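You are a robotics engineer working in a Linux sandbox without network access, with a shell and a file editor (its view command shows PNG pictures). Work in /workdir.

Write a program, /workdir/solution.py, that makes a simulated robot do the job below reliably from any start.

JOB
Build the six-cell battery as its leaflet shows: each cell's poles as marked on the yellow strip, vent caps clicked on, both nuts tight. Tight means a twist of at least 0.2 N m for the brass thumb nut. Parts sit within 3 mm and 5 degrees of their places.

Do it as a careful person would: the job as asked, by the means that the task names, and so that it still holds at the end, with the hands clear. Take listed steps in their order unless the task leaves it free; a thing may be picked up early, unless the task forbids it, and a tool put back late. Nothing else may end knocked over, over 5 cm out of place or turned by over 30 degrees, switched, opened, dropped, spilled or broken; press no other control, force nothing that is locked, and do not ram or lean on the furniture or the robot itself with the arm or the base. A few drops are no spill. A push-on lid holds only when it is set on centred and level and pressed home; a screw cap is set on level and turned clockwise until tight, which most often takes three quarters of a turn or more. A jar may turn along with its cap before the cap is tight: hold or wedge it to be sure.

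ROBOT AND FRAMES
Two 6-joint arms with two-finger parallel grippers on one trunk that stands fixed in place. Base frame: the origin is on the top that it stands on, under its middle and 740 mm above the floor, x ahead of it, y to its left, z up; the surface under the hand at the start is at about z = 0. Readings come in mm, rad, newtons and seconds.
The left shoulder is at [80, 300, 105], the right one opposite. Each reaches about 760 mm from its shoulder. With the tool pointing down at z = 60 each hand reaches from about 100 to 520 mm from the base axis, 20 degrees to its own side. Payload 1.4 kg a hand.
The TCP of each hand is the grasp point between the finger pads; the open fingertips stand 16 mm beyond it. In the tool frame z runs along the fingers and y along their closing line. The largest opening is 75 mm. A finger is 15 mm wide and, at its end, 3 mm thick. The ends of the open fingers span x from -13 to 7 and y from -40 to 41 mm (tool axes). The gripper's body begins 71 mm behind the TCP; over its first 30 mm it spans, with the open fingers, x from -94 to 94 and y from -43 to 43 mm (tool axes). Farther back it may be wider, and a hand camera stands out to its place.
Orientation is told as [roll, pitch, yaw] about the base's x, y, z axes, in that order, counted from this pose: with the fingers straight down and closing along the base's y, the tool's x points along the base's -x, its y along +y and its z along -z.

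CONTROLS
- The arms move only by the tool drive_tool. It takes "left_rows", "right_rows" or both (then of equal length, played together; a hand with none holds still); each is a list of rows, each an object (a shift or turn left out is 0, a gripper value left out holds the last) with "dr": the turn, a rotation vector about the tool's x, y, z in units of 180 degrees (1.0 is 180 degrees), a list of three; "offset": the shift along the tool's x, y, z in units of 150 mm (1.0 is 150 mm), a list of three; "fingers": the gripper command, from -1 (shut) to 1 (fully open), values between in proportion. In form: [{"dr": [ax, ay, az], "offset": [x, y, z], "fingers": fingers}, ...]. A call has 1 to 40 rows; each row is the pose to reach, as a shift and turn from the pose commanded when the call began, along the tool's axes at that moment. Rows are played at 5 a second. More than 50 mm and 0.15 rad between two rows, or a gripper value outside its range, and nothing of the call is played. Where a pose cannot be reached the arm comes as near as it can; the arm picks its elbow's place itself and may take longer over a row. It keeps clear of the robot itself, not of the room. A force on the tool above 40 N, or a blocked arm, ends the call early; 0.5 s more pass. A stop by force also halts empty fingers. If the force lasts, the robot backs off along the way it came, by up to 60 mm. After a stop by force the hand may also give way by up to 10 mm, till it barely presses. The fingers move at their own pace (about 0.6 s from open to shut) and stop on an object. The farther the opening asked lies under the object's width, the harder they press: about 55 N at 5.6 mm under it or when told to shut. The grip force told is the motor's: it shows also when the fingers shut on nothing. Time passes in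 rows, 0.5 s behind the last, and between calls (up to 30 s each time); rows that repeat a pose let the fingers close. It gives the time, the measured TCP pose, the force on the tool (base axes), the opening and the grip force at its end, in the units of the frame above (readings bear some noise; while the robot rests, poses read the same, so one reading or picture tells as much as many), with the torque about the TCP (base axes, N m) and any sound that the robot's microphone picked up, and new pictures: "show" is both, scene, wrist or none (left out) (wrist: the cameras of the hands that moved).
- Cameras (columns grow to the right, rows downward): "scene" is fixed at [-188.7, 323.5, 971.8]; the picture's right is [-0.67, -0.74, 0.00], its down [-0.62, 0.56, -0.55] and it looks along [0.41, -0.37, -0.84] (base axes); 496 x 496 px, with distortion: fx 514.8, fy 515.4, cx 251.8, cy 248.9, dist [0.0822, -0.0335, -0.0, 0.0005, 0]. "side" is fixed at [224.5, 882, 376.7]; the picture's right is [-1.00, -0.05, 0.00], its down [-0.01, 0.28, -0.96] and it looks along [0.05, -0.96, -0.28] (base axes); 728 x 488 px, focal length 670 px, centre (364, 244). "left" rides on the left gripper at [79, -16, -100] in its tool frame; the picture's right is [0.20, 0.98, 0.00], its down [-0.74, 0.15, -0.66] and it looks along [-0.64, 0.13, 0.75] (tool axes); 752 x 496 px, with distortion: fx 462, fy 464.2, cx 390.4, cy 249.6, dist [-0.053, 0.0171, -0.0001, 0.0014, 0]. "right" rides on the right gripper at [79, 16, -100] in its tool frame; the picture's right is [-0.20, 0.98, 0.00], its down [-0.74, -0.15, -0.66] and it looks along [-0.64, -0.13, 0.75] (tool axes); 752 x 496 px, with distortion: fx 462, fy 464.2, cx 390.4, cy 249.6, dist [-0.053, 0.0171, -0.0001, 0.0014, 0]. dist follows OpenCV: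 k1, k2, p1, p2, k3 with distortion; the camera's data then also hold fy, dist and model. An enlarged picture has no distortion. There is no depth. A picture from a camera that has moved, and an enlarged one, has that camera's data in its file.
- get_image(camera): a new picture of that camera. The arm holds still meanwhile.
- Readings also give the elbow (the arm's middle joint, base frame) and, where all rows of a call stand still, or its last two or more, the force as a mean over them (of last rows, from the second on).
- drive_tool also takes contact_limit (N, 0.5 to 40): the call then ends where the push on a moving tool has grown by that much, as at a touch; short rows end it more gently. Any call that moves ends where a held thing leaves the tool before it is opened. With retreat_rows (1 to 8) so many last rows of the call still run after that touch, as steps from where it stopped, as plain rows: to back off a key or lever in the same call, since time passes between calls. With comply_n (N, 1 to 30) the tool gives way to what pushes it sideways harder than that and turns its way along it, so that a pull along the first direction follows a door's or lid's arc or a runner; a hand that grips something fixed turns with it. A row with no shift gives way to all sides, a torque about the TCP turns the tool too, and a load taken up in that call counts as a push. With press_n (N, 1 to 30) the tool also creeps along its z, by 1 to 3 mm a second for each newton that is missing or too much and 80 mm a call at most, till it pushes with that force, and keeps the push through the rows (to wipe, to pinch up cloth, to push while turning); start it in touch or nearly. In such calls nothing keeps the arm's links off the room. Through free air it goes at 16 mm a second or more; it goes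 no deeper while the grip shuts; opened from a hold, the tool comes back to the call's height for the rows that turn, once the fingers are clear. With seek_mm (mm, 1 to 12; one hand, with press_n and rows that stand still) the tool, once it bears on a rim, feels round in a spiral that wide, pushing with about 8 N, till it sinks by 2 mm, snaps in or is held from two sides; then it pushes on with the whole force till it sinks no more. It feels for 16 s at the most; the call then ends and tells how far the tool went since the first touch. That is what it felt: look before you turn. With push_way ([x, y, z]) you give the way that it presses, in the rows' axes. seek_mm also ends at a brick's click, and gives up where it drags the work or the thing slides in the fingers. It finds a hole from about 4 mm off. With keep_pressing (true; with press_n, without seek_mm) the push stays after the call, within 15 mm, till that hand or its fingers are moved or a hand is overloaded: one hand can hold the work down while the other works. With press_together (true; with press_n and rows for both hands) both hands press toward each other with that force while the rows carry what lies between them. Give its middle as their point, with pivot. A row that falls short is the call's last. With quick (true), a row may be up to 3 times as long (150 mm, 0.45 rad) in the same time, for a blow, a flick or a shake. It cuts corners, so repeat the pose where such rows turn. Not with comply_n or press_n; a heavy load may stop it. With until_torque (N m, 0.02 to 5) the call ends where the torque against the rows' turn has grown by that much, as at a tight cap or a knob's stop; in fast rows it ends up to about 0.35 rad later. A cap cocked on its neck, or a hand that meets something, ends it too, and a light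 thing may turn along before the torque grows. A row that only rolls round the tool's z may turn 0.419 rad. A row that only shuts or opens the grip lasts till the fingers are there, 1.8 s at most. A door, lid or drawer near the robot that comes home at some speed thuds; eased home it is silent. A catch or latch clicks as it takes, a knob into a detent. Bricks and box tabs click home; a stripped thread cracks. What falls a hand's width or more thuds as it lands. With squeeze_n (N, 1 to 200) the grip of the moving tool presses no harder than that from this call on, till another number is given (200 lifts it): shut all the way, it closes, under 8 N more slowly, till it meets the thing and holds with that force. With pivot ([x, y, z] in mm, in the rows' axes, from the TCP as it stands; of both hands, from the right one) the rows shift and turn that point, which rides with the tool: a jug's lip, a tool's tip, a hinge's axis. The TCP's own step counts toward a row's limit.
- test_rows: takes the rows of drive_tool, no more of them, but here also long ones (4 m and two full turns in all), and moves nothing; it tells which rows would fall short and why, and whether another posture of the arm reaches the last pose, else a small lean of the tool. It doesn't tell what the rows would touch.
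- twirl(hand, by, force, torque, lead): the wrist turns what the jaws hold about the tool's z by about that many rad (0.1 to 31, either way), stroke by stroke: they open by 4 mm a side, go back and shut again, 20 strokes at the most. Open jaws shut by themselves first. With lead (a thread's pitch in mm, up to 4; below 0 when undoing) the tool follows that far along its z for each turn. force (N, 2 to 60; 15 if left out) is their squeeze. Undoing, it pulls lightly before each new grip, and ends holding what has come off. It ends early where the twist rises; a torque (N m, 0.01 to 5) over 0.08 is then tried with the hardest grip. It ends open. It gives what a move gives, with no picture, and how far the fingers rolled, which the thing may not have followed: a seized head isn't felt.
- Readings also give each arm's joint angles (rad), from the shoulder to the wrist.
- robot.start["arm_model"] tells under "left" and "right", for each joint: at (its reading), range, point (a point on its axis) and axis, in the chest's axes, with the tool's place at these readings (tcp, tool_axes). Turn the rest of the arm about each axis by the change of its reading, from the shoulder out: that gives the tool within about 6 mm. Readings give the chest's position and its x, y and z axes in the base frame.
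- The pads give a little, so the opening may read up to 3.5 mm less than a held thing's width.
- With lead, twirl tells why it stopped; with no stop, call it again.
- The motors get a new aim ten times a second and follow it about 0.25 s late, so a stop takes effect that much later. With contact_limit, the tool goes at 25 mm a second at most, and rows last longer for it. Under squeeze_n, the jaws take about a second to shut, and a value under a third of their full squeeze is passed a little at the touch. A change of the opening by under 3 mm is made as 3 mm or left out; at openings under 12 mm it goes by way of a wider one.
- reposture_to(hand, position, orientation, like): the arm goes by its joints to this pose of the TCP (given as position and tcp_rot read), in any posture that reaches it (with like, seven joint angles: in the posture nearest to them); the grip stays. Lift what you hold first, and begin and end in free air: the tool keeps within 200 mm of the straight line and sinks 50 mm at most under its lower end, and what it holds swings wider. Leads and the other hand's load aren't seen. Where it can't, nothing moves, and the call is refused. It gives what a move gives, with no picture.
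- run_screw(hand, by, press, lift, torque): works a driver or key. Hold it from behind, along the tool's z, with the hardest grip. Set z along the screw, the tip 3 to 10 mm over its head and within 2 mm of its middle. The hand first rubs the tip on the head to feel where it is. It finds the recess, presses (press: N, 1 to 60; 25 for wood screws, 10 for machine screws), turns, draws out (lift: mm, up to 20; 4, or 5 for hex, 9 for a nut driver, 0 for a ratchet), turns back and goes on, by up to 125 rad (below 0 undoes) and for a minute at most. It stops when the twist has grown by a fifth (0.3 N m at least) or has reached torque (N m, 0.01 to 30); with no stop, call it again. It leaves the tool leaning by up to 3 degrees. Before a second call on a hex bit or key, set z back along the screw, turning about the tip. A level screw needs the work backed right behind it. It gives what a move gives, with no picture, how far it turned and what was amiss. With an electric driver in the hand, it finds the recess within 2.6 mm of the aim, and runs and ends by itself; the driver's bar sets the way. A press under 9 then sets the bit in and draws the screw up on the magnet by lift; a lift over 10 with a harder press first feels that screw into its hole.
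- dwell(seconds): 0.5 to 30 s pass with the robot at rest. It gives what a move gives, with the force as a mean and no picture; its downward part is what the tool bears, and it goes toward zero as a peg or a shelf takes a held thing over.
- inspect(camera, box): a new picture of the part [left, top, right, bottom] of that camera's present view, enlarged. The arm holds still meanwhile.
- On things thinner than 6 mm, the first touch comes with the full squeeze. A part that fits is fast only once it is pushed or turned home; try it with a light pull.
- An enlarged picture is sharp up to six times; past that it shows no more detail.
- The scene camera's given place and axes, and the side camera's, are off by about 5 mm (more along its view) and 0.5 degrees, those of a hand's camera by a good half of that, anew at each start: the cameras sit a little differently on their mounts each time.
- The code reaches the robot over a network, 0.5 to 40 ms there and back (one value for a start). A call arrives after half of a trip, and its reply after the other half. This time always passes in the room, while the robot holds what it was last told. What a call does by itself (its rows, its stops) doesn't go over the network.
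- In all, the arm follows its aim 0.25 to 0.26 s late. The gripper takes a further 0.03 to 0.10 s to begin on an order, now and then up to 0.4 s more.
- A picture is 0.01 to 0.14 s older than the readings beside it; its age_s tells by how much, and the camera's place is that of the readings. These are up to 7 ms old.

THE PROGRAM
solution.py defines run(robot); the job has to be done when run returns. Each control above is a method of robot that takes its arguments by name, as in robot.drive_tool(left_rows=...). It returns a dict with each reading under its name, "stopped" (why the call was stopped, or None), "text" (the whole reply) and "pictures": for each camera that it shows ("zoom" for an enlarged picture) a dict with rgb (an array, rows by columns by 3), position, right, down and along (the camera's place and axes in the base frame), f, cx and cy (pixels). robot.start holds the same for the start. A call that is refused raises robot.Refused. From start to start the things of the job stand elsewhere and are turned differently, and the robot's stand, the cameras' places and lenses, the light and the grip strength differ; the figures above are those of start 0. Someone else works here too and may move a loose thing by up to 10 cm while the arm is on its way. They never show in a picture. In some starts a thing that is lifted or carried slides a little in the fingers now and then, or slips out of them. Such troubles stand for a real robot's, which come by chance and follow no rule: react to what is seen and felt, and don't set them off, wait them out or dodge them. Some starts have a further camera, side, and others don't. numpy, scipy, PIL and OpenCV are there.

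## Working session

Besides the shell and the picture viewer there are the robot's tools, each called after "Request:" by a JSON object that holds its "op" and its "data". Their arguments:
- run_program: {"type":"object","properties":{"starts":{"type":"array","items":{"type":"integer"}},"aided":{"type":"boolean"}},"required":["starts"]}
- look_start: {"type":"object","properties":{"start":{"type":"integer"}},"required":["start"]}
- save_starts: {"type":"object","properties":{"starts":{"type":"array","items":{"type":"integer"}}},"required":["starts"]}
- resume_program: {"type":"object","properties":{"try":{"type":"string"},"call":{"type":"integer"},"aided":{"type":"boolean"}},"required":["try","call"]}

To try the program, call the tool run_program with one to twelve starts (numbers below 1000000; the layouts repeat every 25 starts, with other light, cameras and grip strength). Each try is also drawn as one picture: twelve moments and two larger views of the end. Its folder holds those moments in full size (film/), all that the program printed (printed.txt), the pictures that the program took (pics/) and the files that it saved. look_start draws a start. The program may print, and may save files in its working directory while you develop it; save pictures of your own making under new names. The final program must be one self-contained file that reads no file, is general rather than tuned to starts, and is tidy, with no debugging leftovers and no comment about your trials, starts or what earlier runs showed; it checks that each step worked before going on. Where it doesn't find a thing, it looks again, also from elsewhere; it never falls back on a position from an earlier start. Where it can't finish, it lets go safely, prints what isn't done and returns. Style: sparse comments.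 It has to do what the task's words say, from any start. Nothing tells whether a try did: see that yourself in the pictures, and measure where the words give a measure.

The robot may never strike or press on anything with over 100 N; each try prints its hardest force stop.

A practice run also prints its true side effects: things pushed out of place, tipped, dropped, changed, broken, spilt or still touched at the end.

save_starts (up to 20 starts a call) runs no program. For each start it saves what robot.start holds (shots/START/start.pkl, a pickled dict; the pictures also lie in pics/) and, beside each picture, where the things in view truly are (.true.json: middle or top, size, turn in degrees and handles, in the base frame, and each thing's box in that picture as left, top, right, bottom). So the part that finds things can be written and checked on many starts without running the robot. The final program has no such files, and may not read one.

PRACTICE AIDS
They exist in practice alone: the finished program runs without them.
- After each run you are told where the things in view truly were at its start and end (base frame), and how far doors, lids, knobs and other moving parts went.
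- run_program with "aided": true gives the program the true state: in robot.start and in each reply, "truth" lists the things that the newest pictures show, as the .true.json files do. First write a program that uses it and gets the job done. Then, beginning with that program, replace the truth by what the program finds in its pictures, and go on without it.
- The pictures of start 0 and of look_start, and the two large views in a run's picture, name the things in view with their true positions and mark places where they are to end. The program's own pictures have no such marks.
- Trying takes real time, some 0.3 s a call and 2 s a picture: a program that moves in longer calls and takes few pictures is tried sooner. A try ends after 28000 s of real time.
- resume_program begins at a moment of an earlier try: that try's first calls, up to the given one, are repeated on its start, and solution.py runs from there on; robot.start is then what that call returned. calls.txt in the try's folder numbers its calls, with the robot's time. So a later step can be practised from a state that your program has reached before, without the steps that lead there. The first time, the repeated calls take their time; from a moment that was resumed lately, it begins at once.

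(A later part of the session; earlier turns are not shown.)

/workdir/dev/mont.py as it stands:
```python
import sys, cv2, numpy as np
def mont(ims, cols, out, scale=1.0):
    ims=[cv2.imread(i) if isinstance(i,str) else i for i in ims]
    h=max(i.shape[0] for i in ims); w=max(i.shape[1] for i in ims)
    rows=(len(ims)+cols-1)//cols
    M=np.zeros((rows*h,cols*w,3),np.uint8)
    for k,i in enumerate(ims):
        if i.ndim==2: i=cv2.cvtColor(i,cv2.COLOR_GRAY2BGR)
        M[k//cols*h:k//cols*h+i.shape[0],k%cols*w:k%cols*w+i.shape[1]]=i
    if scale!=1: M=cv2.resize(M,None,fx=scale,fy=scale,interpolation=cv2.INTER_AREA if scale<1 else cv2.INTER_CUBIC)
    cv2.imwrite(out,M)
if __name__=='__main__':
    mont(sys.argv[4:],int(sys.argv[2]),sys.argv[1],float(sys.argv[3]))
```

View /workdir/dev/m1.png

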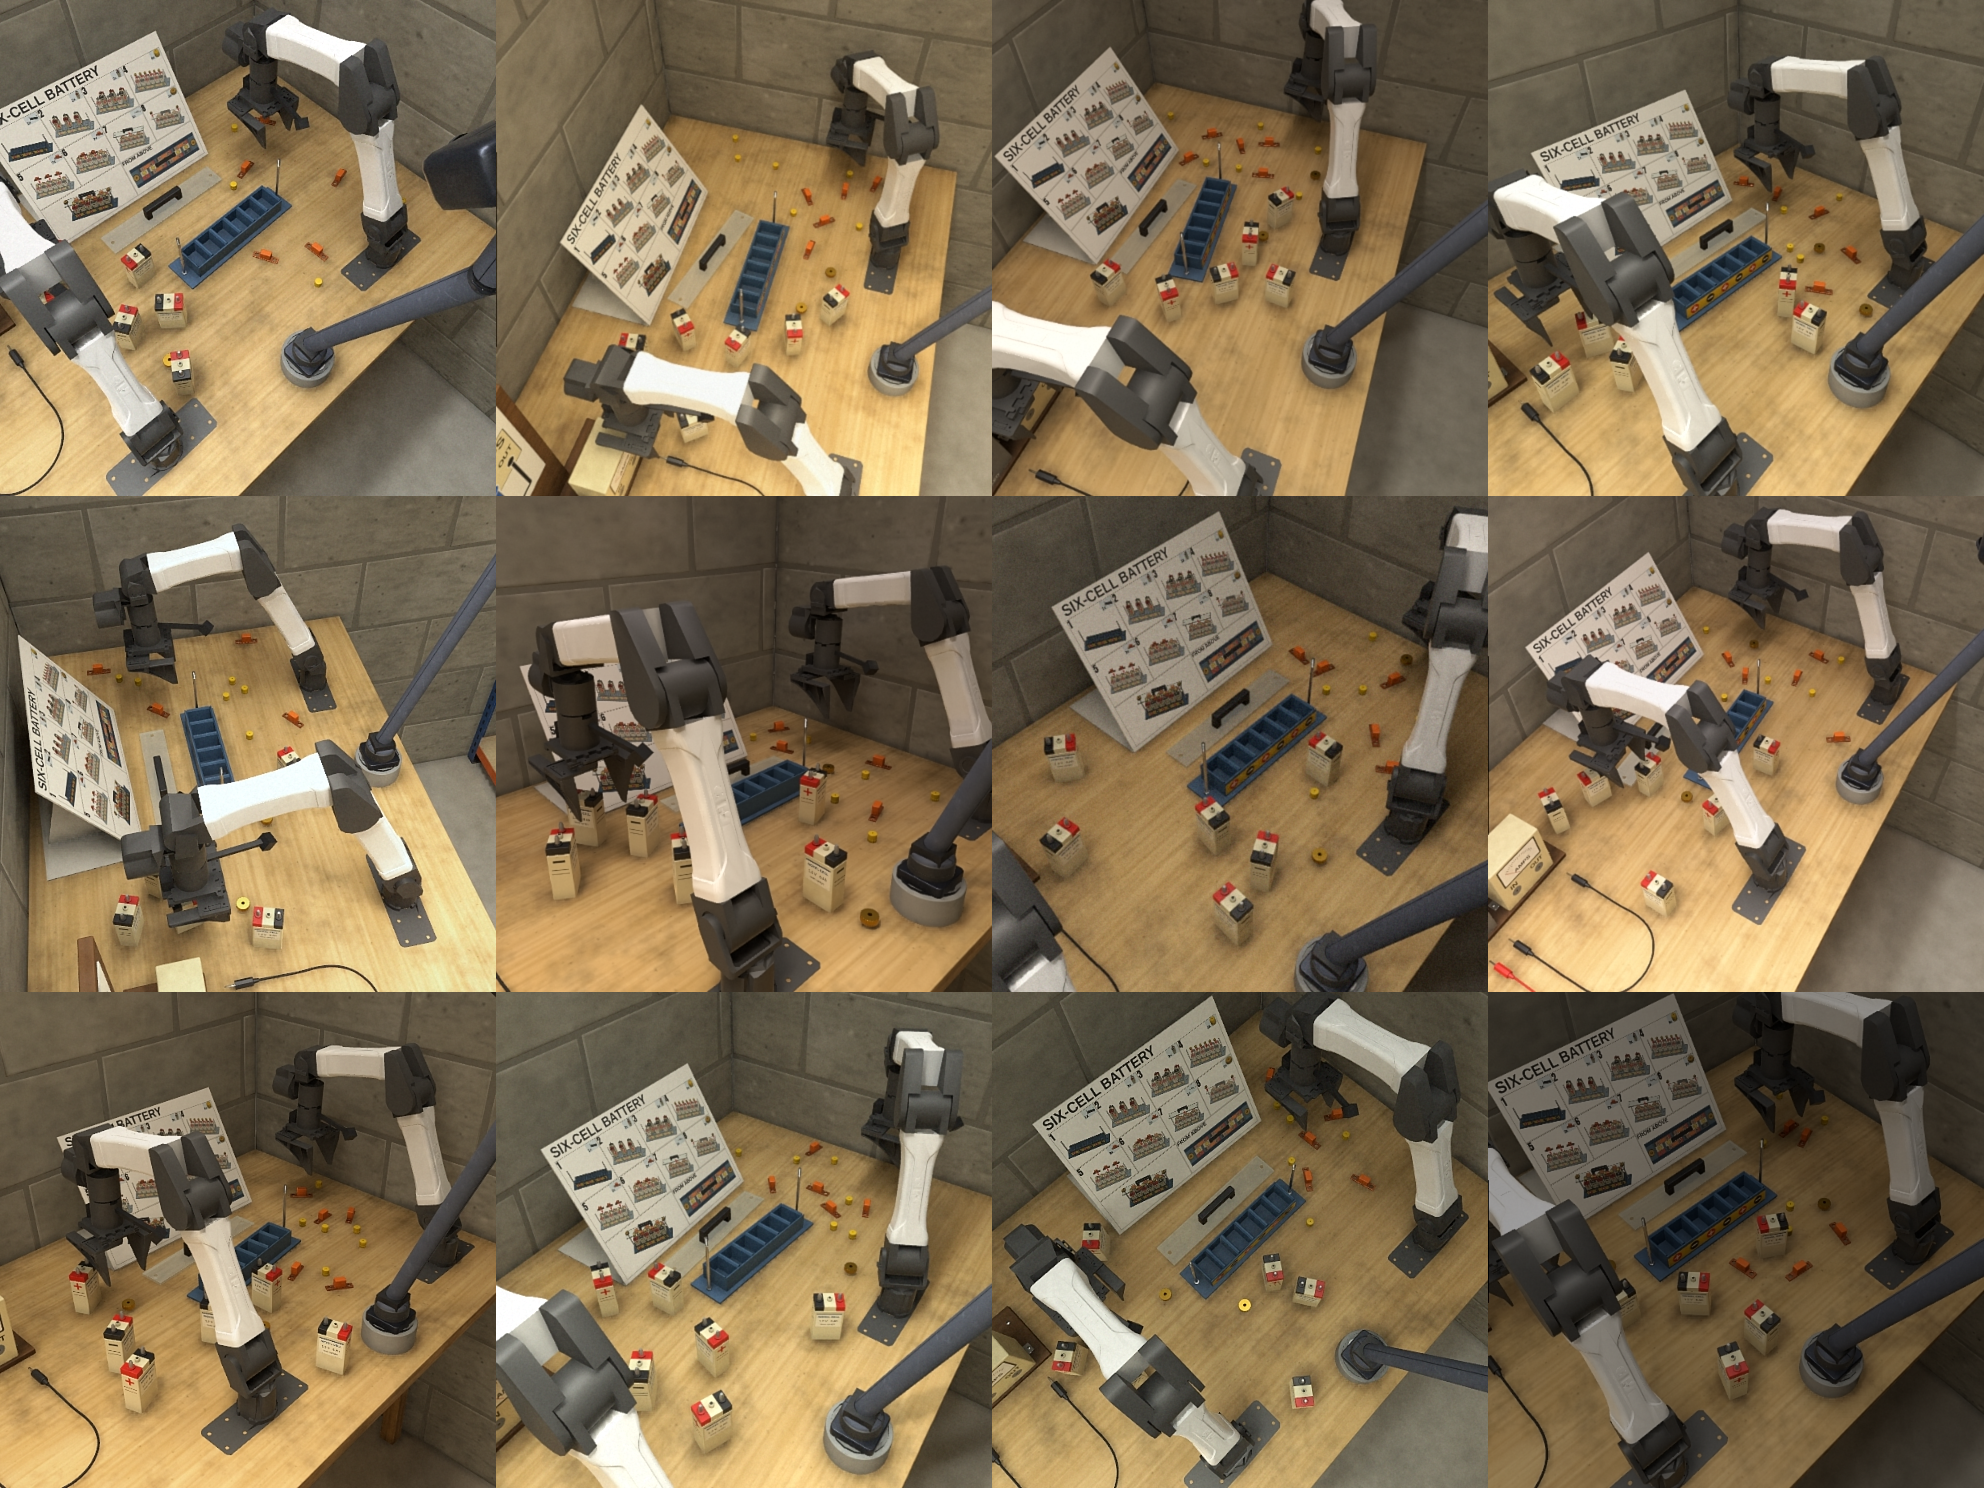

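View /workdir/dev/m2.png

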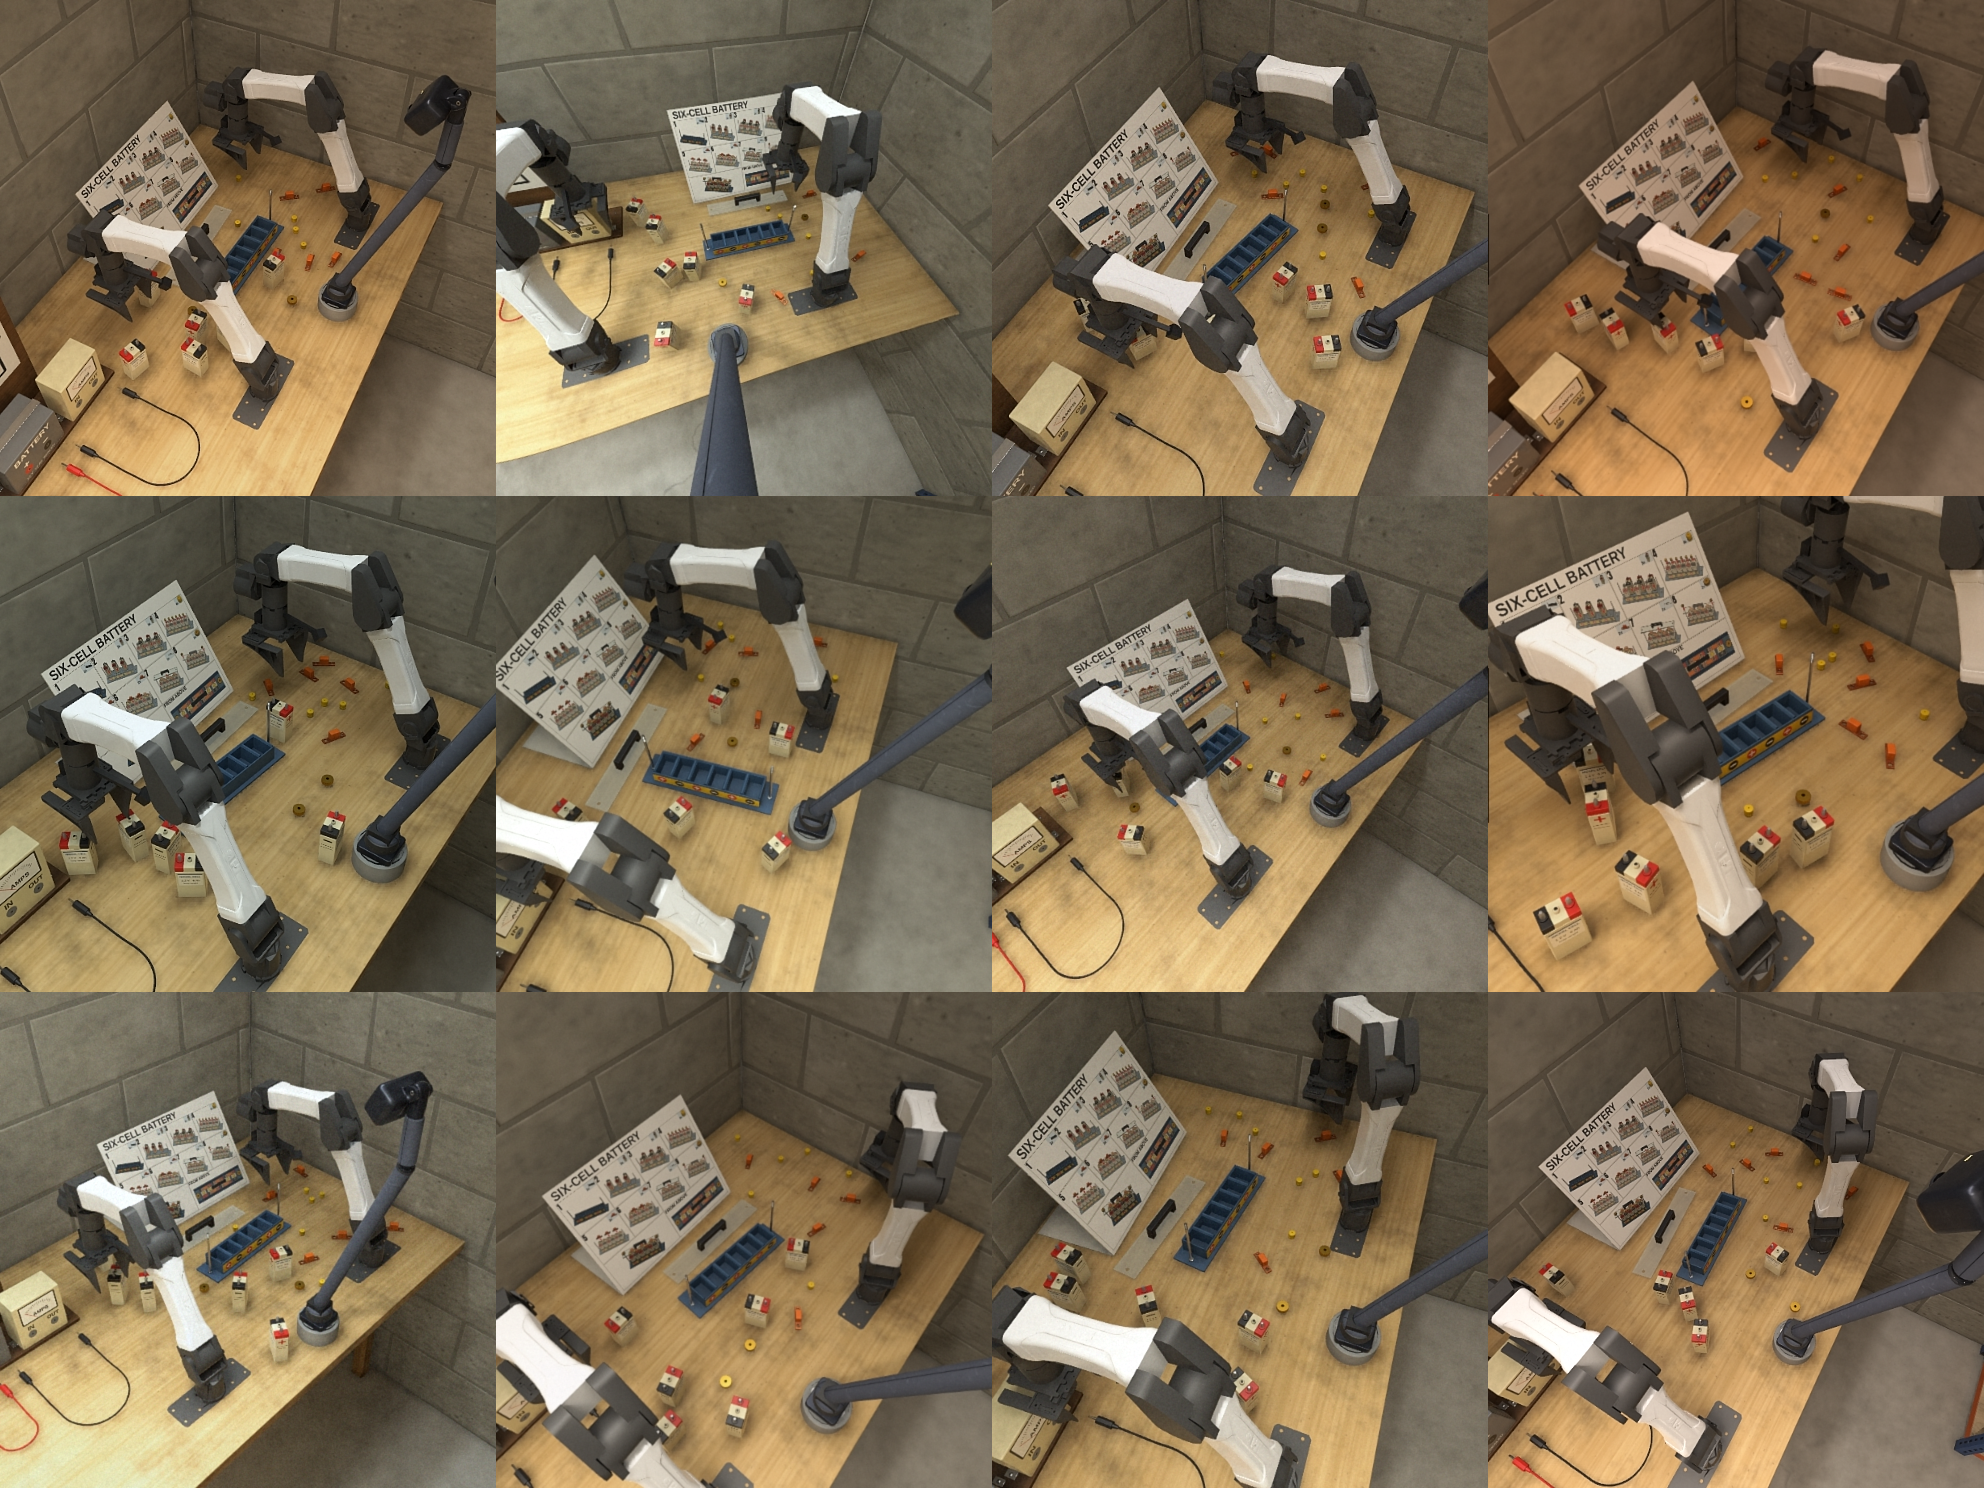

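```bash
cd /workdir; cat > solution.py <<'E'
import numpy as np, cv2, time
def save(n,r,k='zoom'):
    cv2.imwrite(n+'.png', r['pictures'][k]['rgb'][:,:,::-1])
    print(n,{a:(b if a!='rgb' else b.shape) for a,b in r['pictures'][k].items()})
def run(robot):
    print([a for a in dir(robot) if not a.startswith('_')])
    t=time.time()
    for n,b in dict(a=[45,30,285,270],b=[50,80,140,170],c=[120,50,210,140],d=[180,30,270,120],e=[80,150,170,240],f=[140,110,230,200],g=[195,75,285,165],h=[190,180,350,320]).items():
        r=robot.inspect(camera='scene',box=b)
        save('z_'+n,r)
        print(time.time()-t, r.get('time_s'))
    print(r['text'])
E
```

```text
(no output)
```

Request:
{"op": "run_program", "data": {"starts": [6]}}

```text
start 6: the program ran to its end; ended at 0 s after 8 calls; force stops 0; side effects: none; picture: runs/003_start6/film.png
truly, at the start (base frame, mm): blue cell carrier middle [358.0, -267.0, 72.0], turned -91.0 degrees; wet cell middle [236.0, -298.0, 53.0], turned 89.0 degrees; wet cell middle [585.0, 8.0, 53.0], turned -37.0 degrees; wet cell middle [433.0, 124.0, 53.0], turned 7.0 degrees; wet cell middle [179.0, -67.0, 53.0], turned 26.0 degrees; wet cell middle [285.0, -62.0, 53.0], turned 81.0 degrees; wet cell middle [156.0, 31.0, 53.0], turned 86.0 degrees; cell link middle [144.0, -391.0, 12.0], turned -151.0 degrees; cell link middle [474.0, -534.0, 12.0], turned 168.0 degrees; cell link middle [407.0, -531.0, 12.0], turned -107.0 degrees; cell link middle [274.0, -598.0, 12.0], turned 70.0 degrees; cell link middle [218.0, -445.0, 12.0], turned -48.0 degrees; clear cover middle [464.0, -300.0, 20.0], turned -89.0 degrees; vent cap middle [217.0, -251.0, 8.0], turned 18.0 degrees; vent cap middle [183.0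, -565.0, 8.0], turned 122.0 degrees; vent cap middle [387.0, -690.0, 8.0], turned 170.0 degrees
truly, at the end (base frame, mm): blue cell carrier middle [358.0, -267.0, 72.0], turned -91.0 degrees; wet cell middle [236.0, -298.0, 53.0], turned 89.0 degrees; wet cell middle [585.0, 8.0, 53.0], turned -37.0 degrees; wet cell middle [433.0, 124.0, 53.0], turned 7.0 degrees; wet cell middle [179.0, -67.0, 53.0], turned 26.0 degrees; wet cell middle [285.0, -62.0, 53.0], turned 81.0 degrees; wet cell middle [156.0, 31.0, 53.0], turned 86.0 degrees; cell link middle [144.0, -391.0, 12.0], turned -151.0 degrees; cell link middle [474.0, -534.0, 12.0], turned 168.0 degrees; cell link middle [407.0, -531.0, 12.0], turned -107.0 degrees; cell link middle [274.0, -598.0, 12.0], turned 70.0 degrees; cell link middle [218.0, -445.0, 12.0], turned -48.0 degrees; clear cover middle [464.0, -300.0, 20.0], turned -89.0 degrees; vent cap middle [217.0, -251.0, 8.0], turned 18.0 degrees; vent cap middle [183.0, -565.0, 8.0], turned 122.0 degrees; vent cap middle [387.0, -690.0, 8.0], turned 170.0 degrees
['Refused', 'start']
z_a {'position': array([-140.7,  341.9,  900.9]), 'right': array([-0.7542, -0.6566,  0.    ]), 'down': array([-0.4882,  0.5607, -0.6688]), 'along': array([ 0.4391, -0.5044, -0.7435]), 'f': 1297.3, 'cx': 426.8, 'cy': 451.3, 'age_s': 0.036, 'rgb': (496, 496, 3)}
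0.797123908996582 None
z_b {'position': array([-140.7,  341.9,  900.9]), 'right': array([-0.7542, -0.6566,  0.    ]), 'down': array([-0.4882,  0.5607, -0.6688]), 'along': array([ 0.4391, -0.5044, -0.7435]), 'f': 3461.0, 'cx': 1111.3, 'cy': 929.4, 'age_s': 0.043, 'rgb': (496, 496, 3)}
1.270674705505371 None
z_c {'position': array([-140.7,  341.9,  900.9]), 'right': array([-0.7542, -0.6566,  0.    ]), 'down': array([-0.4882,  0.5607, -0.6688]), 'along': array([ 0.4391, -0.5044, -0.7435]), 'f': 3451.7, 'cx': 725.6, 'cy': 1093.0, 'age_s': 0.026, 'rgb': (496, 496, 3)}
1.76729154586792 None
z_d {'position': array([-140.7,  341.9,  900.9]), 'right': array([-0.7542, -0.6566,  0.    ]), 'down': array([-0.4882,  0.5607, -0.6688]), 'along': array([ 0.4391, -0.5044, -0.7435]), 'f': 3451.7, 'cx': 395.7, 'cy': 1202.5, 'age_s': 0.02, 'rgb': (496, 496, 3)}
2.2838783264160156 None
z_e {'position': array([-140.7,  341.9,  900.9]), 'right': array([-0.7542, -0.6566,  0.    ]), 'down': array([-0.4882,  0.5607, -0.6688]), 'along': array([ 0.4391, -0.5044, -0.7435]), 'f': 3448.6, 'cx': 946.1, 'cy': 544.9, 'age_s': 0.036, 'rgb': (496, 496, 3)}
2.7972524166107178 None
z_f {'position': array([-140.7,  341.9,  900.9]), 'right': array([-0.7542, -0.6566,  0.    ]), 'down': array([-0.4882,  0.5607, -0.6688]), 'along': array([ 0.4391, -0.5044, -0.7435]), 'f': 3442.4, 'cx': 615.8, 'cy': 764.1, 'age_s': 0.029, 'rgb': (496, 496, 3)}
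3.3234386444091797 None
z_g {'position': array([-140.7,  341.9,  900.9]), 'right': array([-0.7542, -0.6566,  0.    ]), 'down': array([-0.4882,  0.5607, -0.6688]), 'along': array([ 0.4391, -0.5044, -0.7435]), 'f': 3442.4, 'cx': 312.9, 'cy': 955.5, 'age_s': 0.046, 'rgb': (496, 496, 3)}
3.836782932281494 None
z_h {'position': array([-140.7,  341.9,  900.9]), 'right': array([-0.7542, -0.6566,  0.    ]), 'down': array([-0.4882,  0.5607, -0.6688]), 'along': array([ 0.4391, -0.5044, -0.7435]), 'f': 1935.2, 'cx': 191.6, 'cy': 244.6, 'age_s': 0.029, 'rgb': (496, 496, 3)}
4.391596794128418 None
3.10 times; it has an f, cx and cy of its own
```

```bash
cd /workdir; ls runs/003_start6 runs/003_start6/*/ | head -60; cat runs/003_start6/calls.txt; python3 dev/mont.py dev/m1.png 4 1 runs/003_start6/z_?.png
```

```text
runs/003_start6:
calls.txt
film
film.png
pics
printed.txt
solution.py
z_a.png
z_b.png
z_c.png
z_d.png
z_e.png
z_f.png
z_g.png
z_h.png

runs/003_start6/film/:
00_0s.png
01_0s.png
02_0s.png
03_0s.png
04_0s.png
05_0s.png
06_0s.png
07_0s.png
08_0s.png
09_0s.png
10_0s.png
11_0s.png

runs/003_start6/pics/:
000_left.json
000_left.png
000_right.json
000_right.png
000_scene.json
000_scene.png
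000_side.json
000_side.png
001_zoom.json
001_zoom.png
002_zoom.json
002_zoom.png
003_zoom.json
003_zoom.png
004_zoom.json
004_zoom.png
005_zoom.json
005_zoom.png
006_zoom.json
006_zoom.png
007_zoom.json
007_zoom.png
008_zoom.json
008_zoom.png
1 0.1 s inspect
2 0.1 s inspect
3 0.2 s inspect
4 0.2 s inspect
5 0.3 s inspect
6 0.3 s inspect
7 0.4 s inspect
8 0.4 s inspect
```

View /workdir/dev/m1.png

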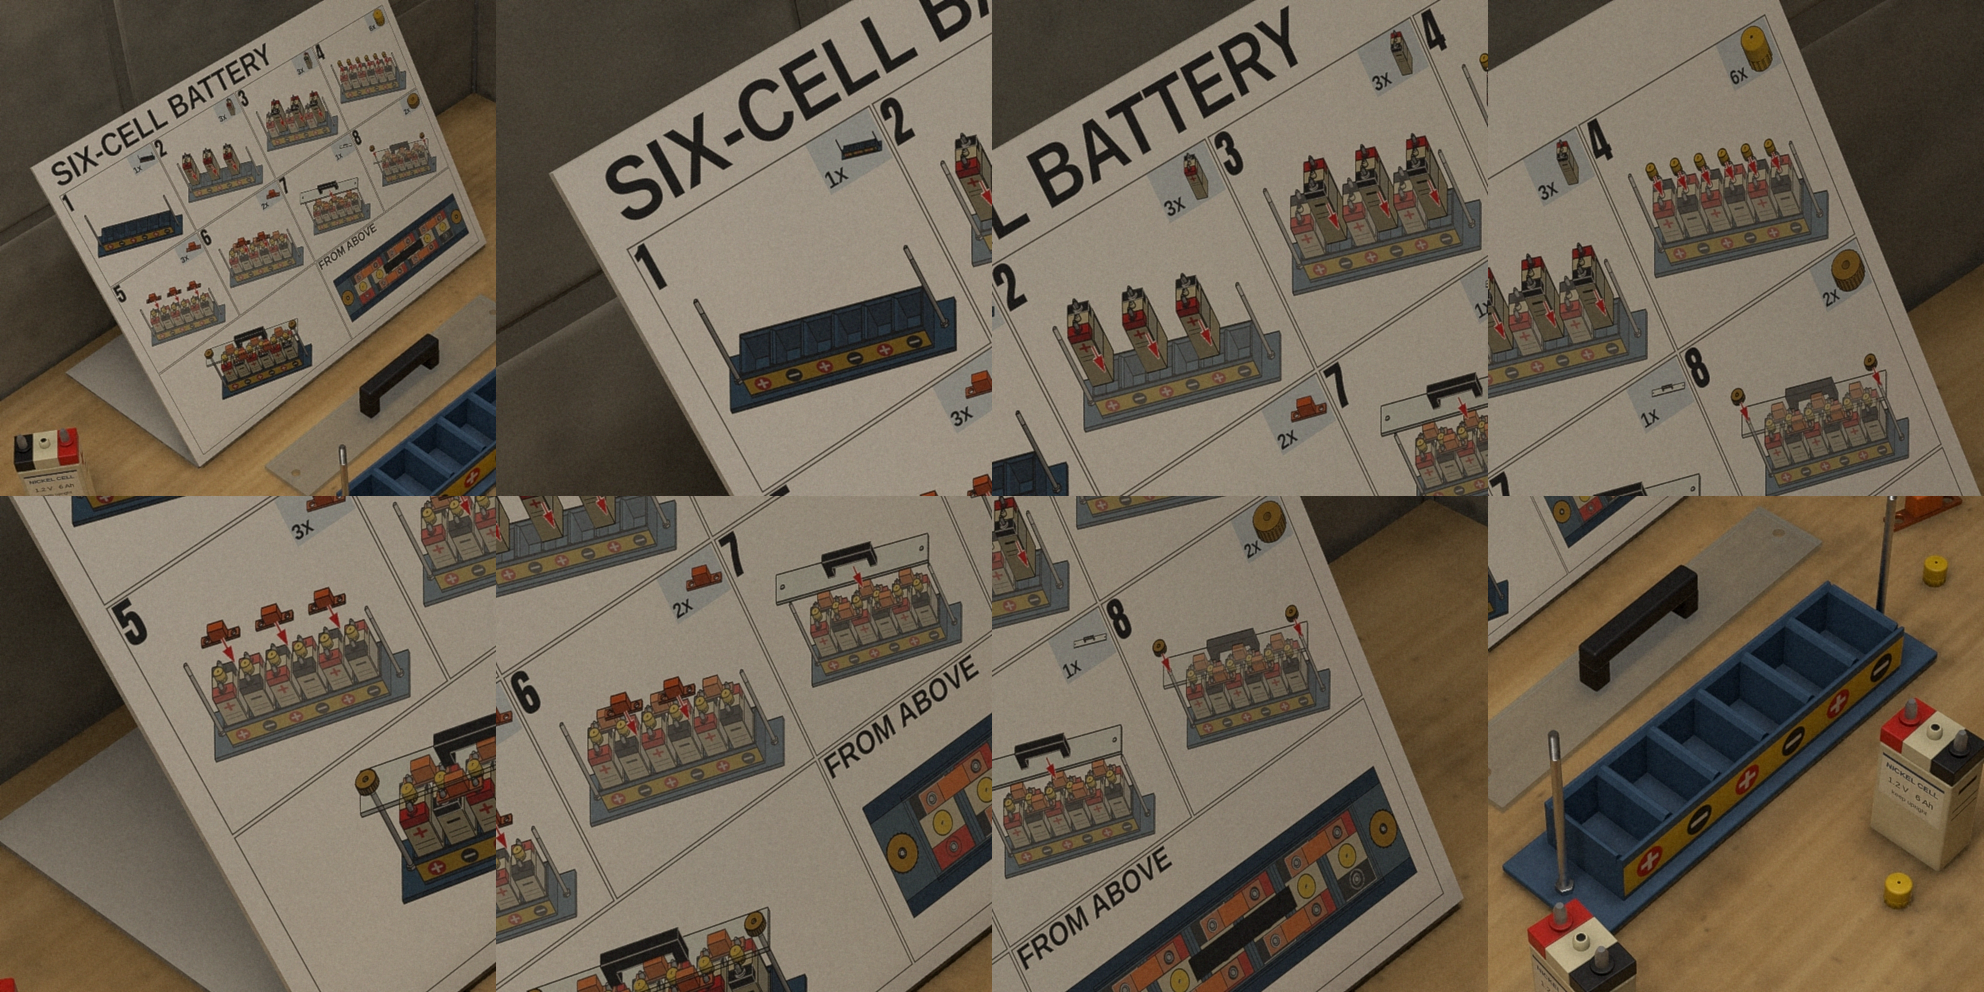

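```bash
cd /workdir; cat > dev/kin0.py <<'E'
import numpy as np, cv2
from scipy.spatial.transform import Rotation as Rot
R0=np.diag([-1.,1,-1])
def rv(v): return Rot.from_rotvec(v).as_matrix()
def rlog(R): return Rot.from_matrix(R).as_rotvec()
def rpy2R(a): return Rot.from_euler('xyz',a).as_matrix()@R0
def R2rpy(R): return Rot.from_matrix(R@R0).as_euler('xyz')
def T_(R,p):
    T=np.eye(4); T[:3,:3]=R; T[:3,3]=p; return T
J=[0,1,3,4,5,6]
class Kin:
    def __init__(s,start,h):
        m=start['arm_model'][h]; c=np.array([0,0,105.])
        s.at=np.array(m['at'])[J]; s.rng=np.array(m['range'])[J]
        s.pt=np.array(m['point'])[J]+c; s.ax=np.array(m['axis'])[J]; s.ax/=np.linalg.norm(s.ax,axis=1)[:,None]
        U,_,V=np.linalg.svd(np.array(m['tool_axes']).T)
        s.T0=T_(U@V,np.array(m['tcp'])+c)
    def fk(s,q,jac=False):
        T=np.eye(4); A=[];P=[]
        for i in range(6):
            A.append(T[:3,:3]@s.ax[i]); P.append(T[:3,:3]@s.pt[i]+T[:3,3])
            R=cv2.Rodrigues(s.ax[i]*(q[i]-s.at[i]))[0]; T=T@T_(R,s.pt[i]-R@s.pt[i])
        T=T@s.T0
        if jac:
            A=np.array(A);P=np.array(P)
            return T,np.vstack([np.cross(A,T[:3,3]-P).T,A.T])
        return T
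    def ik(s,T,q):
        q=np.array(q,float)
        for _ in range(100):
            F,Jm=s.fk(q,True); e=np.r_[T[:3,3]-F[:3,3],200*rlog(T[:3,:3]@F[:3,:3].T)]; Jm[3:]*=200
            d=np.linalg.solve(Jm.T@Jm+25*np.eye(6),Jm.T@e); d*=min(1,.3/(abs(d).max()+1e-9))
            q=np.clip(q+d,s.rng[:,0],s.rng[:,1])
            if abs(e).max()<.01: break
        return q,np.linalg.norm(e)
def pose(r,h): return T_(rpy2R(r[h+'_tcp_rot']),r[h+'_position'])
def joints(r,h): return np.array(r[h+'_joint angles'])[J]
E
python3 - <<'E'
import sys; sys.path.insert(0,'dev')
from kin0 import *
import pickle
np.set_printoptions(precision=3,suppress=True,linewidth=150)
for i in (0,1,6,7):
  s=pickle.load(open(f'shots/{i}/start.pkl','rb'))
  for h in ('left','right'):
    k=Kin(s,h); F=k.fk(joints(s,h)); P=pose(s,h)
    print(i,h,joints(s,h),F[:3,3]-P[:3,3],rlog(F[:3,:3].T@P[:3,:3]))
    z=np.array([0,0,np.pi/2,np.pi/2,np.pi/2,0]); T,Jm=k.fk(z,True); print('   zero',T[:3,3],R2rpy(T[:3,:3]))
    c=s['pictures'][h]; C=T_(np.c_[c['right'],c['down'],c['along']],c['position']); X=np.linalg.inv(P)@C; print('   cam',X[:3,3],X[:3,:3].T.ravel(),c['f'],c['cx'],c['cy'],c['dist'])
for i in range(25):
  s=pickle.load(open(f'shots/{i}/start.pkl','rb'))
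  print(i,[(c,p['rgb'].shape[:2],round(p['f'])) for c,p in s['pictures'].items()],s['pictures']['side']['position'])
E
```

```text
0 left [0.01  0.442 1.314 1.398 1.557 0.014] [ 0.31  -0.353 -0.185] [-0.002 -0.001 -0.001]
   zero [280.939 300.038 188.743] [ 0.  0. -0.]
   cam [ 78.479 -15.614 -99.885] [ 0.203  0.979  0.    -0.739  0.153 -0.656 -0.642  0.133  0.755] 462.0 390.4 249.6 [-0.053  0.017 -0.     0.001  0.   ]
0 right [0.01  0.443 1.285 1.426 1.557 0.014] [0.1   0.377 0.123] [-0.     0.001 -0.001]
   zero [ 280.972 -300.012  188.704] [0. 0. 0.]
   cam [ 77.951  15.669 -99.809] [-0.203  0.979  0.    -0.738 -0.153 -0.657 -0.643 -0.134  0.754] 462.0 390.4 249.6 [-0.053  0.017 -0.     0.001  0.   ]
1 left [0.01  0.426 1.328 1.379 1.562 0.012] [-0.249  0.151 -0.253] [ 0.    -0.002  0.001]
   zero [280.976 300.035 188.747] [ 0. -0.  0.]
   cam [ 77.623 -16.818 -99.613] [ 0.204  0.979  0.001 -0.739  0.155 -0.655 -0.642  0.133  0.755] 462.0 390.4 249.6 [-0.053  0.017 -0.     0.001  0.   ]
1 right [-1.03   0.03   1.81   1.309  1.581 -1.016] [-0.05  -0.063  0.34 ] [-0.001 -0.001  0.   ]
   zero [ 281.032 -300.069  188.707] [0. 0. 0.]
   cam [  80.341   16.294 -100.111] [-0.201  0.98   0.002 -0.74  -0.151 -0.656 -0.642 -0.133  0.755] 462.0 390.4 249.6 [-0.053  0.017 -0.     0.001  0.   ]
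6 left [0.009 0.424 1.332 1.382 1.562 0.012] [ 0.102  0.128 -0.047] [-0.001  0.002 -0.   ]
   zero [280.997 299.967 188.712] [ 0.  0. -0.]
   cam [ 78.345 -15.46  -99.358] [ 0.204  0.979  0.    -0.737  0.154 -0.658 -0.644  0.134  0.753] 462.0 390.4 249.6 [-0.053  0.017 -0.     0.001  0.   ]
6 right [-1.091  0.389  1.393  1.363  1.58  -1.073] [-0.284  0.331 -0.488] [ 0.002 -0.001 -0.001]
   zero [ 280.964 -300.035  188.692] [-0.  0. -0.]
   cam [ 78.874  15.178 -99.64 ] [-0.203  0.979 -0.001 -0.739 -0.153 -0.657 -0.643 -0.132  0.754] 462.0 390.4 249.6 [-0.053  0.017 -0.     0.001  0.   ]
7 left [0.009 0.443 1.283 1.424 1.557 0.016] [ 0.25  -0.189  0.097] [ 0.     0.001 -0.   ]
   zero [281.002 300.049 188.765] [ 0. -0. -0.]
   cam [ 79.112 -17.444 -99.179] [ 0.203  0.979 -0.    -0.738  0.153 -0.657 -0.643  0.134  0.754] 462.0 390.4 249.6 [-0.053  0.017 -0.     0.001  0.   ]
7 right [0.009 0.449 1.285 1.426 1.562 0.01 ] [-0.161  0.323 -0.198] [ 0.001 -0.001  0.003]
   zero [ 280.984 -300.03   188.798] [ 0. -0.  0.]
   cam [ 78.776  18.289 -99.532] [-0.202  0.979 -0.    -0.739 -0.152 -0.657 -0.643 -0.132  0.754] 462.0 390.4 249.6 [-0.053  0.017 -0.     0.001  0.   ]
0 [('scene', (496, 496), 515), ('right', (496, 752), 462), ('left', (496, 752), 462), ('side', (488, 728), 670)] [224.5 882.  376.7]
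1 [('scene', (496, 496), 611), ('right', (496, 752), 462), ('left', (496, 752), 462), ('side', (488, 728), 670)] [-682.7 1779.9  593.8]
2 [('scene', (496, 496), 513), ('right', (496, 752), 462), ('left', (496, 752), 462), ('side', (488, 728), 634)] [-279.1  653.4  392.9]
3 [('scene', (496, 496), 492), ('right', (496, 752), 462), ('left', (496, 752), 462), ('side', (488, 728), 670)] [-862.2 1087.3  703.2]
4 [('scene', (496, 496), 663), ('right', (496, 752), 462), ('left', (496, 752), 462), ('side', (488, 728), 636)] [ -44.4  -75.3 1117.5]
5 [('scene', (496, 496), 536), ('right', (496, 752), 462), ('left', (496, 752), 462), ('side', (488, 728), 670)] [-790.1 1115.8  787.9]
6 [('scene', (496, 496), 623), ('right', (496, 752), 462), ('left', (496, 752), 462), ('side', (488, 728), 670)] [-235.   971.1  581.6]
7 [('scene', (496, 496), 603), ('right', (496, 752), 462), ('left', (496, 752), 462), ('side', (488, 728), 670)] [-562.4  932.9  612.9]
8 [('scene', (496, 496), 663), ('right', (496, 752), 462), ('left', (496, 752), 462), ('side', (488, 728), 627)] [  26.4  111.6 1101.4]
9 [('scene', (496, 496), 569), ('right', (496, 752), 462), ('left', (496, 752), 462), ('side', (488, 728), 670)] [ 211.7 1098.8  551. ]
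10 [('scene', (496, 496), 527), ('right', (496, 752), 462), ('left', (496, 752), 462), ('side', (488, 728), 670)] [-320.6  669.1  490.8]
11 [('scene', (496, 496), 585), ('right', (496, 752), 462), ('left', (496, 752), 462), ('side', (488, 728), 670)] [-977.6 1061.2  676.5]
12 [('scene', (496, 496), 663), ('right', (496, 752), 462), ('left', (496, 752), 462), ('side', (488, 728), 668)] [-257.6  716.4  422.8]
13 [('scene', (496, 496), 217), ('right', (496, 752), 462), ('left', (496, 752), 462), ('side', (488, 728), 523)] [ 169.2 -416.9 1069.2]
14 [('scene', (496, 496), 564), ('right', (496, 752), 462), ('left', (496, 752), 462), ('side', (488, 728), 667)] [-259.9  507.8  536.6]
15 [('scene', (496, 496), 573), ('right', (496, 752), 462), ('left', (496, 752), 462), ('side', (488, 728), 670)] [-949.3 1680.1  793.5]
16 [('scene', (496, 496), 663), ('right', (496, 752), 462), ('left', (496, 752), 462), ('side', (488, 728), 670)] [-327.5  624.4  442.1]
17 [('scene', (496, 496), 461), ('right', (496, 752), 462), ('left', (496, 752), 462), ('side', (488, 728), 629)] [-261.   682.3  459. ]
18 [('scene', (496, 496), 388), ('right', (496, 752), 462), ('left', (496, 752), 462), ('side', (488, 728), 670)] [-553.7 1380.8  888.8]
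19 [('scene', (496, 496), 598), ('right', (496, 752), 462), ('left', (496, 752), 462), ('side', (488, 728), 670)] [  54.9   15.8 1073.4]
20 [('scene', (496, 496), 663), ('right', (496, 752), 462), ('left', (496, 752), 462), ('side', (488, 728), 641)] [-279.6  548.6  563.4]
21 [('scene', (496, 496), 442), ('right', (496, 752), 462), ('left', (496, 752), 462), ('side', (488, 728), 670)] [-372.   489.8  403.6]
22 [('scene', (496, 496), 492), ('right', (496, 752), 462), ('left', (496, 752), 462), ('side', (488, 728), 663)] [-242.5  643.   437. ]
23 [('scene', (496, 496), 408), ('right', (496, 752), 462), ('left', (496, 752), 462), ('side', (488, 728), 578)] [-363.7  559.1  425.4]
24 [('scene', (496, 496), 406), ('right', (496, 752), 462), ('left', (496, 752), 462), ('side', (488, 728), 670)] [-332.9  858.8  680.5]
```

```bash
cd /workdir; cat > dev/ex0.py <<'E'
import pickle, time
np.set_printoptions(precision=2,suppress=True,linewidth=170)
LOG=[]
class Arm:
    def __init__(s,robot,h):
        s.r=robot; s.h=h; s.k=Kin(robot.start,h) if 'arm_model' in robot.start else None; s.last=robot.start; s.cmd=pose(robot.start,h); s.f=1
    def log(s,r,tag):
        s.last=r; d={k:v for k,v in r.items() if k not in('pictures','scene','left','right','side','zoom')}; d['tag']=tag; d['cmd']=s.cmd.copy(); d['hand']=s.h; d['wall']=time.time(); LOG.append(d)
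    def P(s): return pose(s.last,s.h)
    def show(s,tag=''):
        P=s.P(); r=s.last
        print(tag,'t',r['time_s'],'p',P[:3,3],'err',P[:3,3]-s.cmd[:3,3],np.degrees(rlog(P[:3,:3]@s.cmd[:3,:3].T)),'F',r[s.h+'_wrist_force'],'w',r[s.h+'_grip_width'],r['stopped'] or '')
    def rows(s,Ts,f=None,tag='',**kw):
        if f is not None: s.f=f
        I=np.linalg.inv(s.cmd); rows=[]
        for T in Ts:
            D=I@T; rows.append(dict(dr=list(map(float,rlog(D[:3,:3])/np.pi)),offset=list(map(float,D[:3,3]/150)),fingers=s.f))
        r=s.r.drive_tool(**{s.h+'_rows':rows},**kw); s.cmd=Ts[-1].copy(); s.log(r,tag); return r
    def to(s,T,step=25,hold=0,**kw):
        A=s.cmd; w=rlog(A[:3,:3].T@T[:3,:3]); d=T[:3,3]-A[:3,3]
        n=max(1,int(np.ceil(max(np.linalg.norm(d)/step,np.linalg.norm(w)/.13))))
        return s.rows([T_(A[:3,:3]@rv(w*i/n),A[:3,3]+d*i/n) for i in range(1,n+1)]+[T]*hold,**kw)
    def by(s,d,**kw):
        T=s.cmd.copy(); T[:3,3]+=d; return s.to(T,**kw)
    def pic(s,tag,cam=None,box=None):
        cam=cam or s.h
        r=s.r.get_image(camera=cam) if box is None else s.r.inspect(camera=cam,box=box)
        p=list(r['pictures'].values())[0]; d=dict(p); d['tag']=tag; d['cam']=cam; d['read']={k:v for k,v in s.last.items() if k.startswith(('left_','right_','time'))}; d['cmd']=s.cmd.copy()
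        pickle.dump(d,open(tag+'.pkl','wb')); return p
def TP(p,tilt=0,az=0,roll=0):
    R=rv([0,0,np.radians(az)])@rv([0,-np.radians(tilt),0])@rv([0,0,np.radians(roll)])@R0
    return T_(R,p)
E
cat > dev/e1.py <<'E'
def run(robot):
    L=Arm(robot,'left'); t0=time.time()
    r=L.rows([L.cmd]*2); L.show('hold'); print(r['text'])
    L.to(TP([400,300,180],25)); L.show('up')
    r=robot.dwell(seconds=1); L.log(r,'dw'); L.show('dwell')
    for ax in range(3):
        for sg in (1,-1):
            for i in range(8):
                d=np.zeros(3); d[ax]=sg*1.0; L.by(d); L.show(f'step{ax}{sg}')
    print('wall',time.time()-t0)
    for d in ([30,0,0],[-30,0,0],[-30,0,0],[30,0,0],[0,30,0],[0,-30,0],[0,-30,0],[0,30,0],[0,0,30],[0,0,-30],[0,0,-30],[0,0,30]):
        L.by(d); L.show(str(d))
    print('wall',time.time()-t0)
    for a in (6,3,1.5):
      for ax in range(3):
        T=L.cmd.copy(); Ts=[]
        for k in range(8):
            U=T.copy(); U[ax,3]+=a*(1-k/8)*(-1)**k; Ts.append(U)
        L.rows(Ts+[T]); L.show(f'dither{a} {ax}')
    print('wall',time.time()-t0)
    r=robot.reposture_to(hand='left',position=[380,280,200],orientation=list(map(float,R2rpy(TP([0,0,0],35)[:3,:3])))); L.cmd=TP([380,280,200],35); L.log(r,'rep'); L.show('rep'); print(r['text'])
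    r=robot.test_rows(left_rows=[dict(offset=[0,0,-1.0])]); print(r)
    print('wall',time.time()-t0)
    pickle.dump(LOG,open('log.pkl','wb'))
E
cat dev/kin0.py dev/ex0.py dev/e1.py > solution.py
```

```text
(no output)
```

Request:
{"op": "run_program", "data": {"starts": [6]}}

```text
start 6: the program ran to its end; ended at 73 s after 74 calls; force stops 0; side effects: none; picture: runs/004_start6/film.png
truly, at the start (base frame, mm): blue cell carrier middle [358.0, -267.0, 72.0], turned -91.0 degrees; wet cell middle [236.0, -298.0, 53.0], turned 89.0 degrees; wet cell middle [585.0, 8.0, 53.0], turned -37.0 degrees; wet cell middle [433.0, 124.0, 53.0], turned 7.0 degrees; wet cell middle [179.0, -67.0, 53.0], turned 26.0 degrees; wet cell middle [285.0, -62.0, 53.0], turned 81.0 degrees; wet cell middle [156.0, 31.0, 53.0], turned 86.0 degrees; cell link middle [144.0, -391.0, 12.0], turned -151.0 degrees; cell link middle [474.0, -534.0, 12.0], turned 168.0 degrees; cell link middle [407.0, -531.0, 12.0], turned -107.0 degrees; cell link middle [274.0, -598.0, 12.0], turned 70.0 degrees; cell link middle [218.0, -445.0, 12.0], turned -48.0 degrees; clear cover middle [464.0, -300.0, 20.0], turned -89.0 degrees; vent cap middle [217.0, -251.0, 8.0], turned 18.0 degrees; vent cap middle [183.0, -565.0, 8.0], turned 122.0 degrees; vent cap middle [387.0, -690.0, 8.0], turned 170.0 degrees
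truly, at the end (base frame, mm): blue cell carrier middle [358.0, -267.0, 72.0], turned -91.0 degrees; wet cell middle [236.0, -298.0, 53.0], turned 89.0 degrees; wet cell middle [585.0, 8.0, 53.0], turned -37.0 degrees; wet cell middle [433.0, 124.0, 53.0], turned 7.0 degrees; wet cell middle [179.0, -67.0, 53.0], turned 26.0 degrees; wet cell middle [285.0, -62.0, 53.0], turned 81.0 degrees; wet cell middle [156.0, 31.0, 53.0], turned 86.0 degrees; cell link middle [144.0, -391.0, 12.0], turned -151.0 degrees; cell link middle [474.0, -534.0, 12.0], turned 168.0 degrees; cell link middle [407.0, -531.0, 12.0], turned -107.0 degrees; cell link middle [274.0, -598.0, 12.0], turned 70.0 degrees; cell link middle [218.0, -445.0, 12.0], turned -48.0 degrees; clear cover middle [464.0, -300.0, 20.0], turned -89.0 degrees; vent cap middle [217.0, -251.0, 8.0], turned 18.0 degrees; vent cap middle [183.0, -565.0, 8.0], turned 122.0 degrees; vent cap middle [387.0, -690.0, 8.0], turned 170.0 degrees
-0.5, -1.8] w 74.9 
[0, 30, 0] t 46.9 p [397.5 298.8 180.3] err [-2.5 -1.2  0.3] [0.15 0.19 0.87] F [-1.1, 0.2, -0.5] w 74.9 
[0, 0, 30] t 47.8 p [400.7 298.5 212.8] err [ 0.7 -1.5  2.8] [ 0.06 -1.7   0.31] F [-2.7, -0.2, -2.1] w 74.9 
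[0, 0, -30] t 48.7 p [396.5 298.7 178.6] err [-3.5 -1.3 -1.4] [0.1  1.28 0.22] F [1.9, -0.5, 1.6] w 74.9 
[0, 0, -30] t 49.7 p [397.3 299.  145.3] err [-2.7 -1.  -4.7] [0.1  2.02 0.22] F [2.6, -0.8, 2.5] w 74.9 
[0, 0, 30] t 50.6 p [403.6 298.8 172.6] err [ 3.6 -1.2 -7.4] [ 0.1  -0.1   0.22] F [0.1, -0.8, -0.3] w 74.9 
wall 30.201740264892578
dither6 0 t 53.0 p [400.9 298.9 175.1] err [ 0.9 -1.1 -4.9] [0.1  0.36 0.22] F [0.9, -0.7, 0.2] w 74.9 
dither6 1 t 55.3 p [401.2 300.5 175.4] err [ 1.2  0.5 -4.6] [-0.    0.36  0.17] F [0.8, 0.5, -0.3] w 74.9 
dither6 2 t 57.6 p [399.9 300.9 175.9] err [-0.1  0.9 -4.1] [-0.    0.59  0.23] F [1.2, 0.1, 0.0] w 74.9 
dither3 0 t 60.0 p [399.9 301.1 176. ] err [-0.1  1.1 -4. ] [-0.    0.59  0.23] F [0.0, -0.4, -0.8] w 74.9 
dither3 1 t 62.3 p [400.  300.5 176.2] err [ 0.   0.5 -3.8] [-0.    0.53  0.23] F [-0.2, -0.2, -0.8] w 74.9 
dither3 2 t 64.7 p [400.  300.8 176.3] err [ 0.   0.8 -3.7] [-0.    0.53  0.23] F [0.5, -1.1, -0.5] w 74.9 
dither1.5 0 t 67.0 p [400.  300.9 176.4] err [ 0.   0.9 -3.6] [-0.    0.53  0.23] F [1.1, -0.8, -0.6] w 74.9 
dither1.5 1 t 69.3 p [400.1 300.5 176.7] err [ 0.1  0.5 -3.3] [-0.    0.53  0.23] F [1.4, 0.5, -0.1] w 74.9 
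dither1.5 2 t 71.7 p [400.1 300.4 176.8] err [ 0.1  0.4 -3.2] [-0.    0.53  0.11] F [0.6, -1.0, -0.6] w 74.9 
wall 40.79537892341614
rep t 72.5 p [376.  280.8 202.2] err [-4.   0.8  2.2] [-0.09  1.02 -0.64] F [1.0, 0.2, 3.2] w 74.9 
time_s: 72.5
left_position: [376.0, 280.8, 202.2]
left_tcp_rot: [-0.002, -0.593, -0.01]
left_wrist_force: [1.0, 0.2, 3.2]
left_wrist_torque: [-0.05, 0.03, -0.03]
left_grip_width: 74.9
left_grip_force: 0.1
left_joint angles: [0.07, -0.175, 0.0, 1.74, 0.983, 1.602, 0.049]
left_elbow: [34.1, 301.9, 364.9]
right_position: [186.2, -629.8, 117.2]
right_tcp_rot: [-0.004, 0.009, -0.017]
right_wrist_force: [0.6, 0.1, 0.3]
right_wrist_torque: [0.02, 0.0, -0.03]
right_grip_width: 74.9
right_grip_force: 0.1
right_joint angles: [-1.091, 0.389, 0.0, 1.393, 1.363, 1.581, -1.073]
right_elbow: [115.1, -406.1, 349.0]
chest position: [0.2, 0.0, 104.9]
chest axes: [[1.0, 0.0, 0.0], [0.0, 1.0, 0.0], [0.0, 0.0, 1.0]]
{'stopped': None, 'text': 'every row is in reach', 'every row is in reach': '', 'pictures': {}}
wall 41.716285705566406
```

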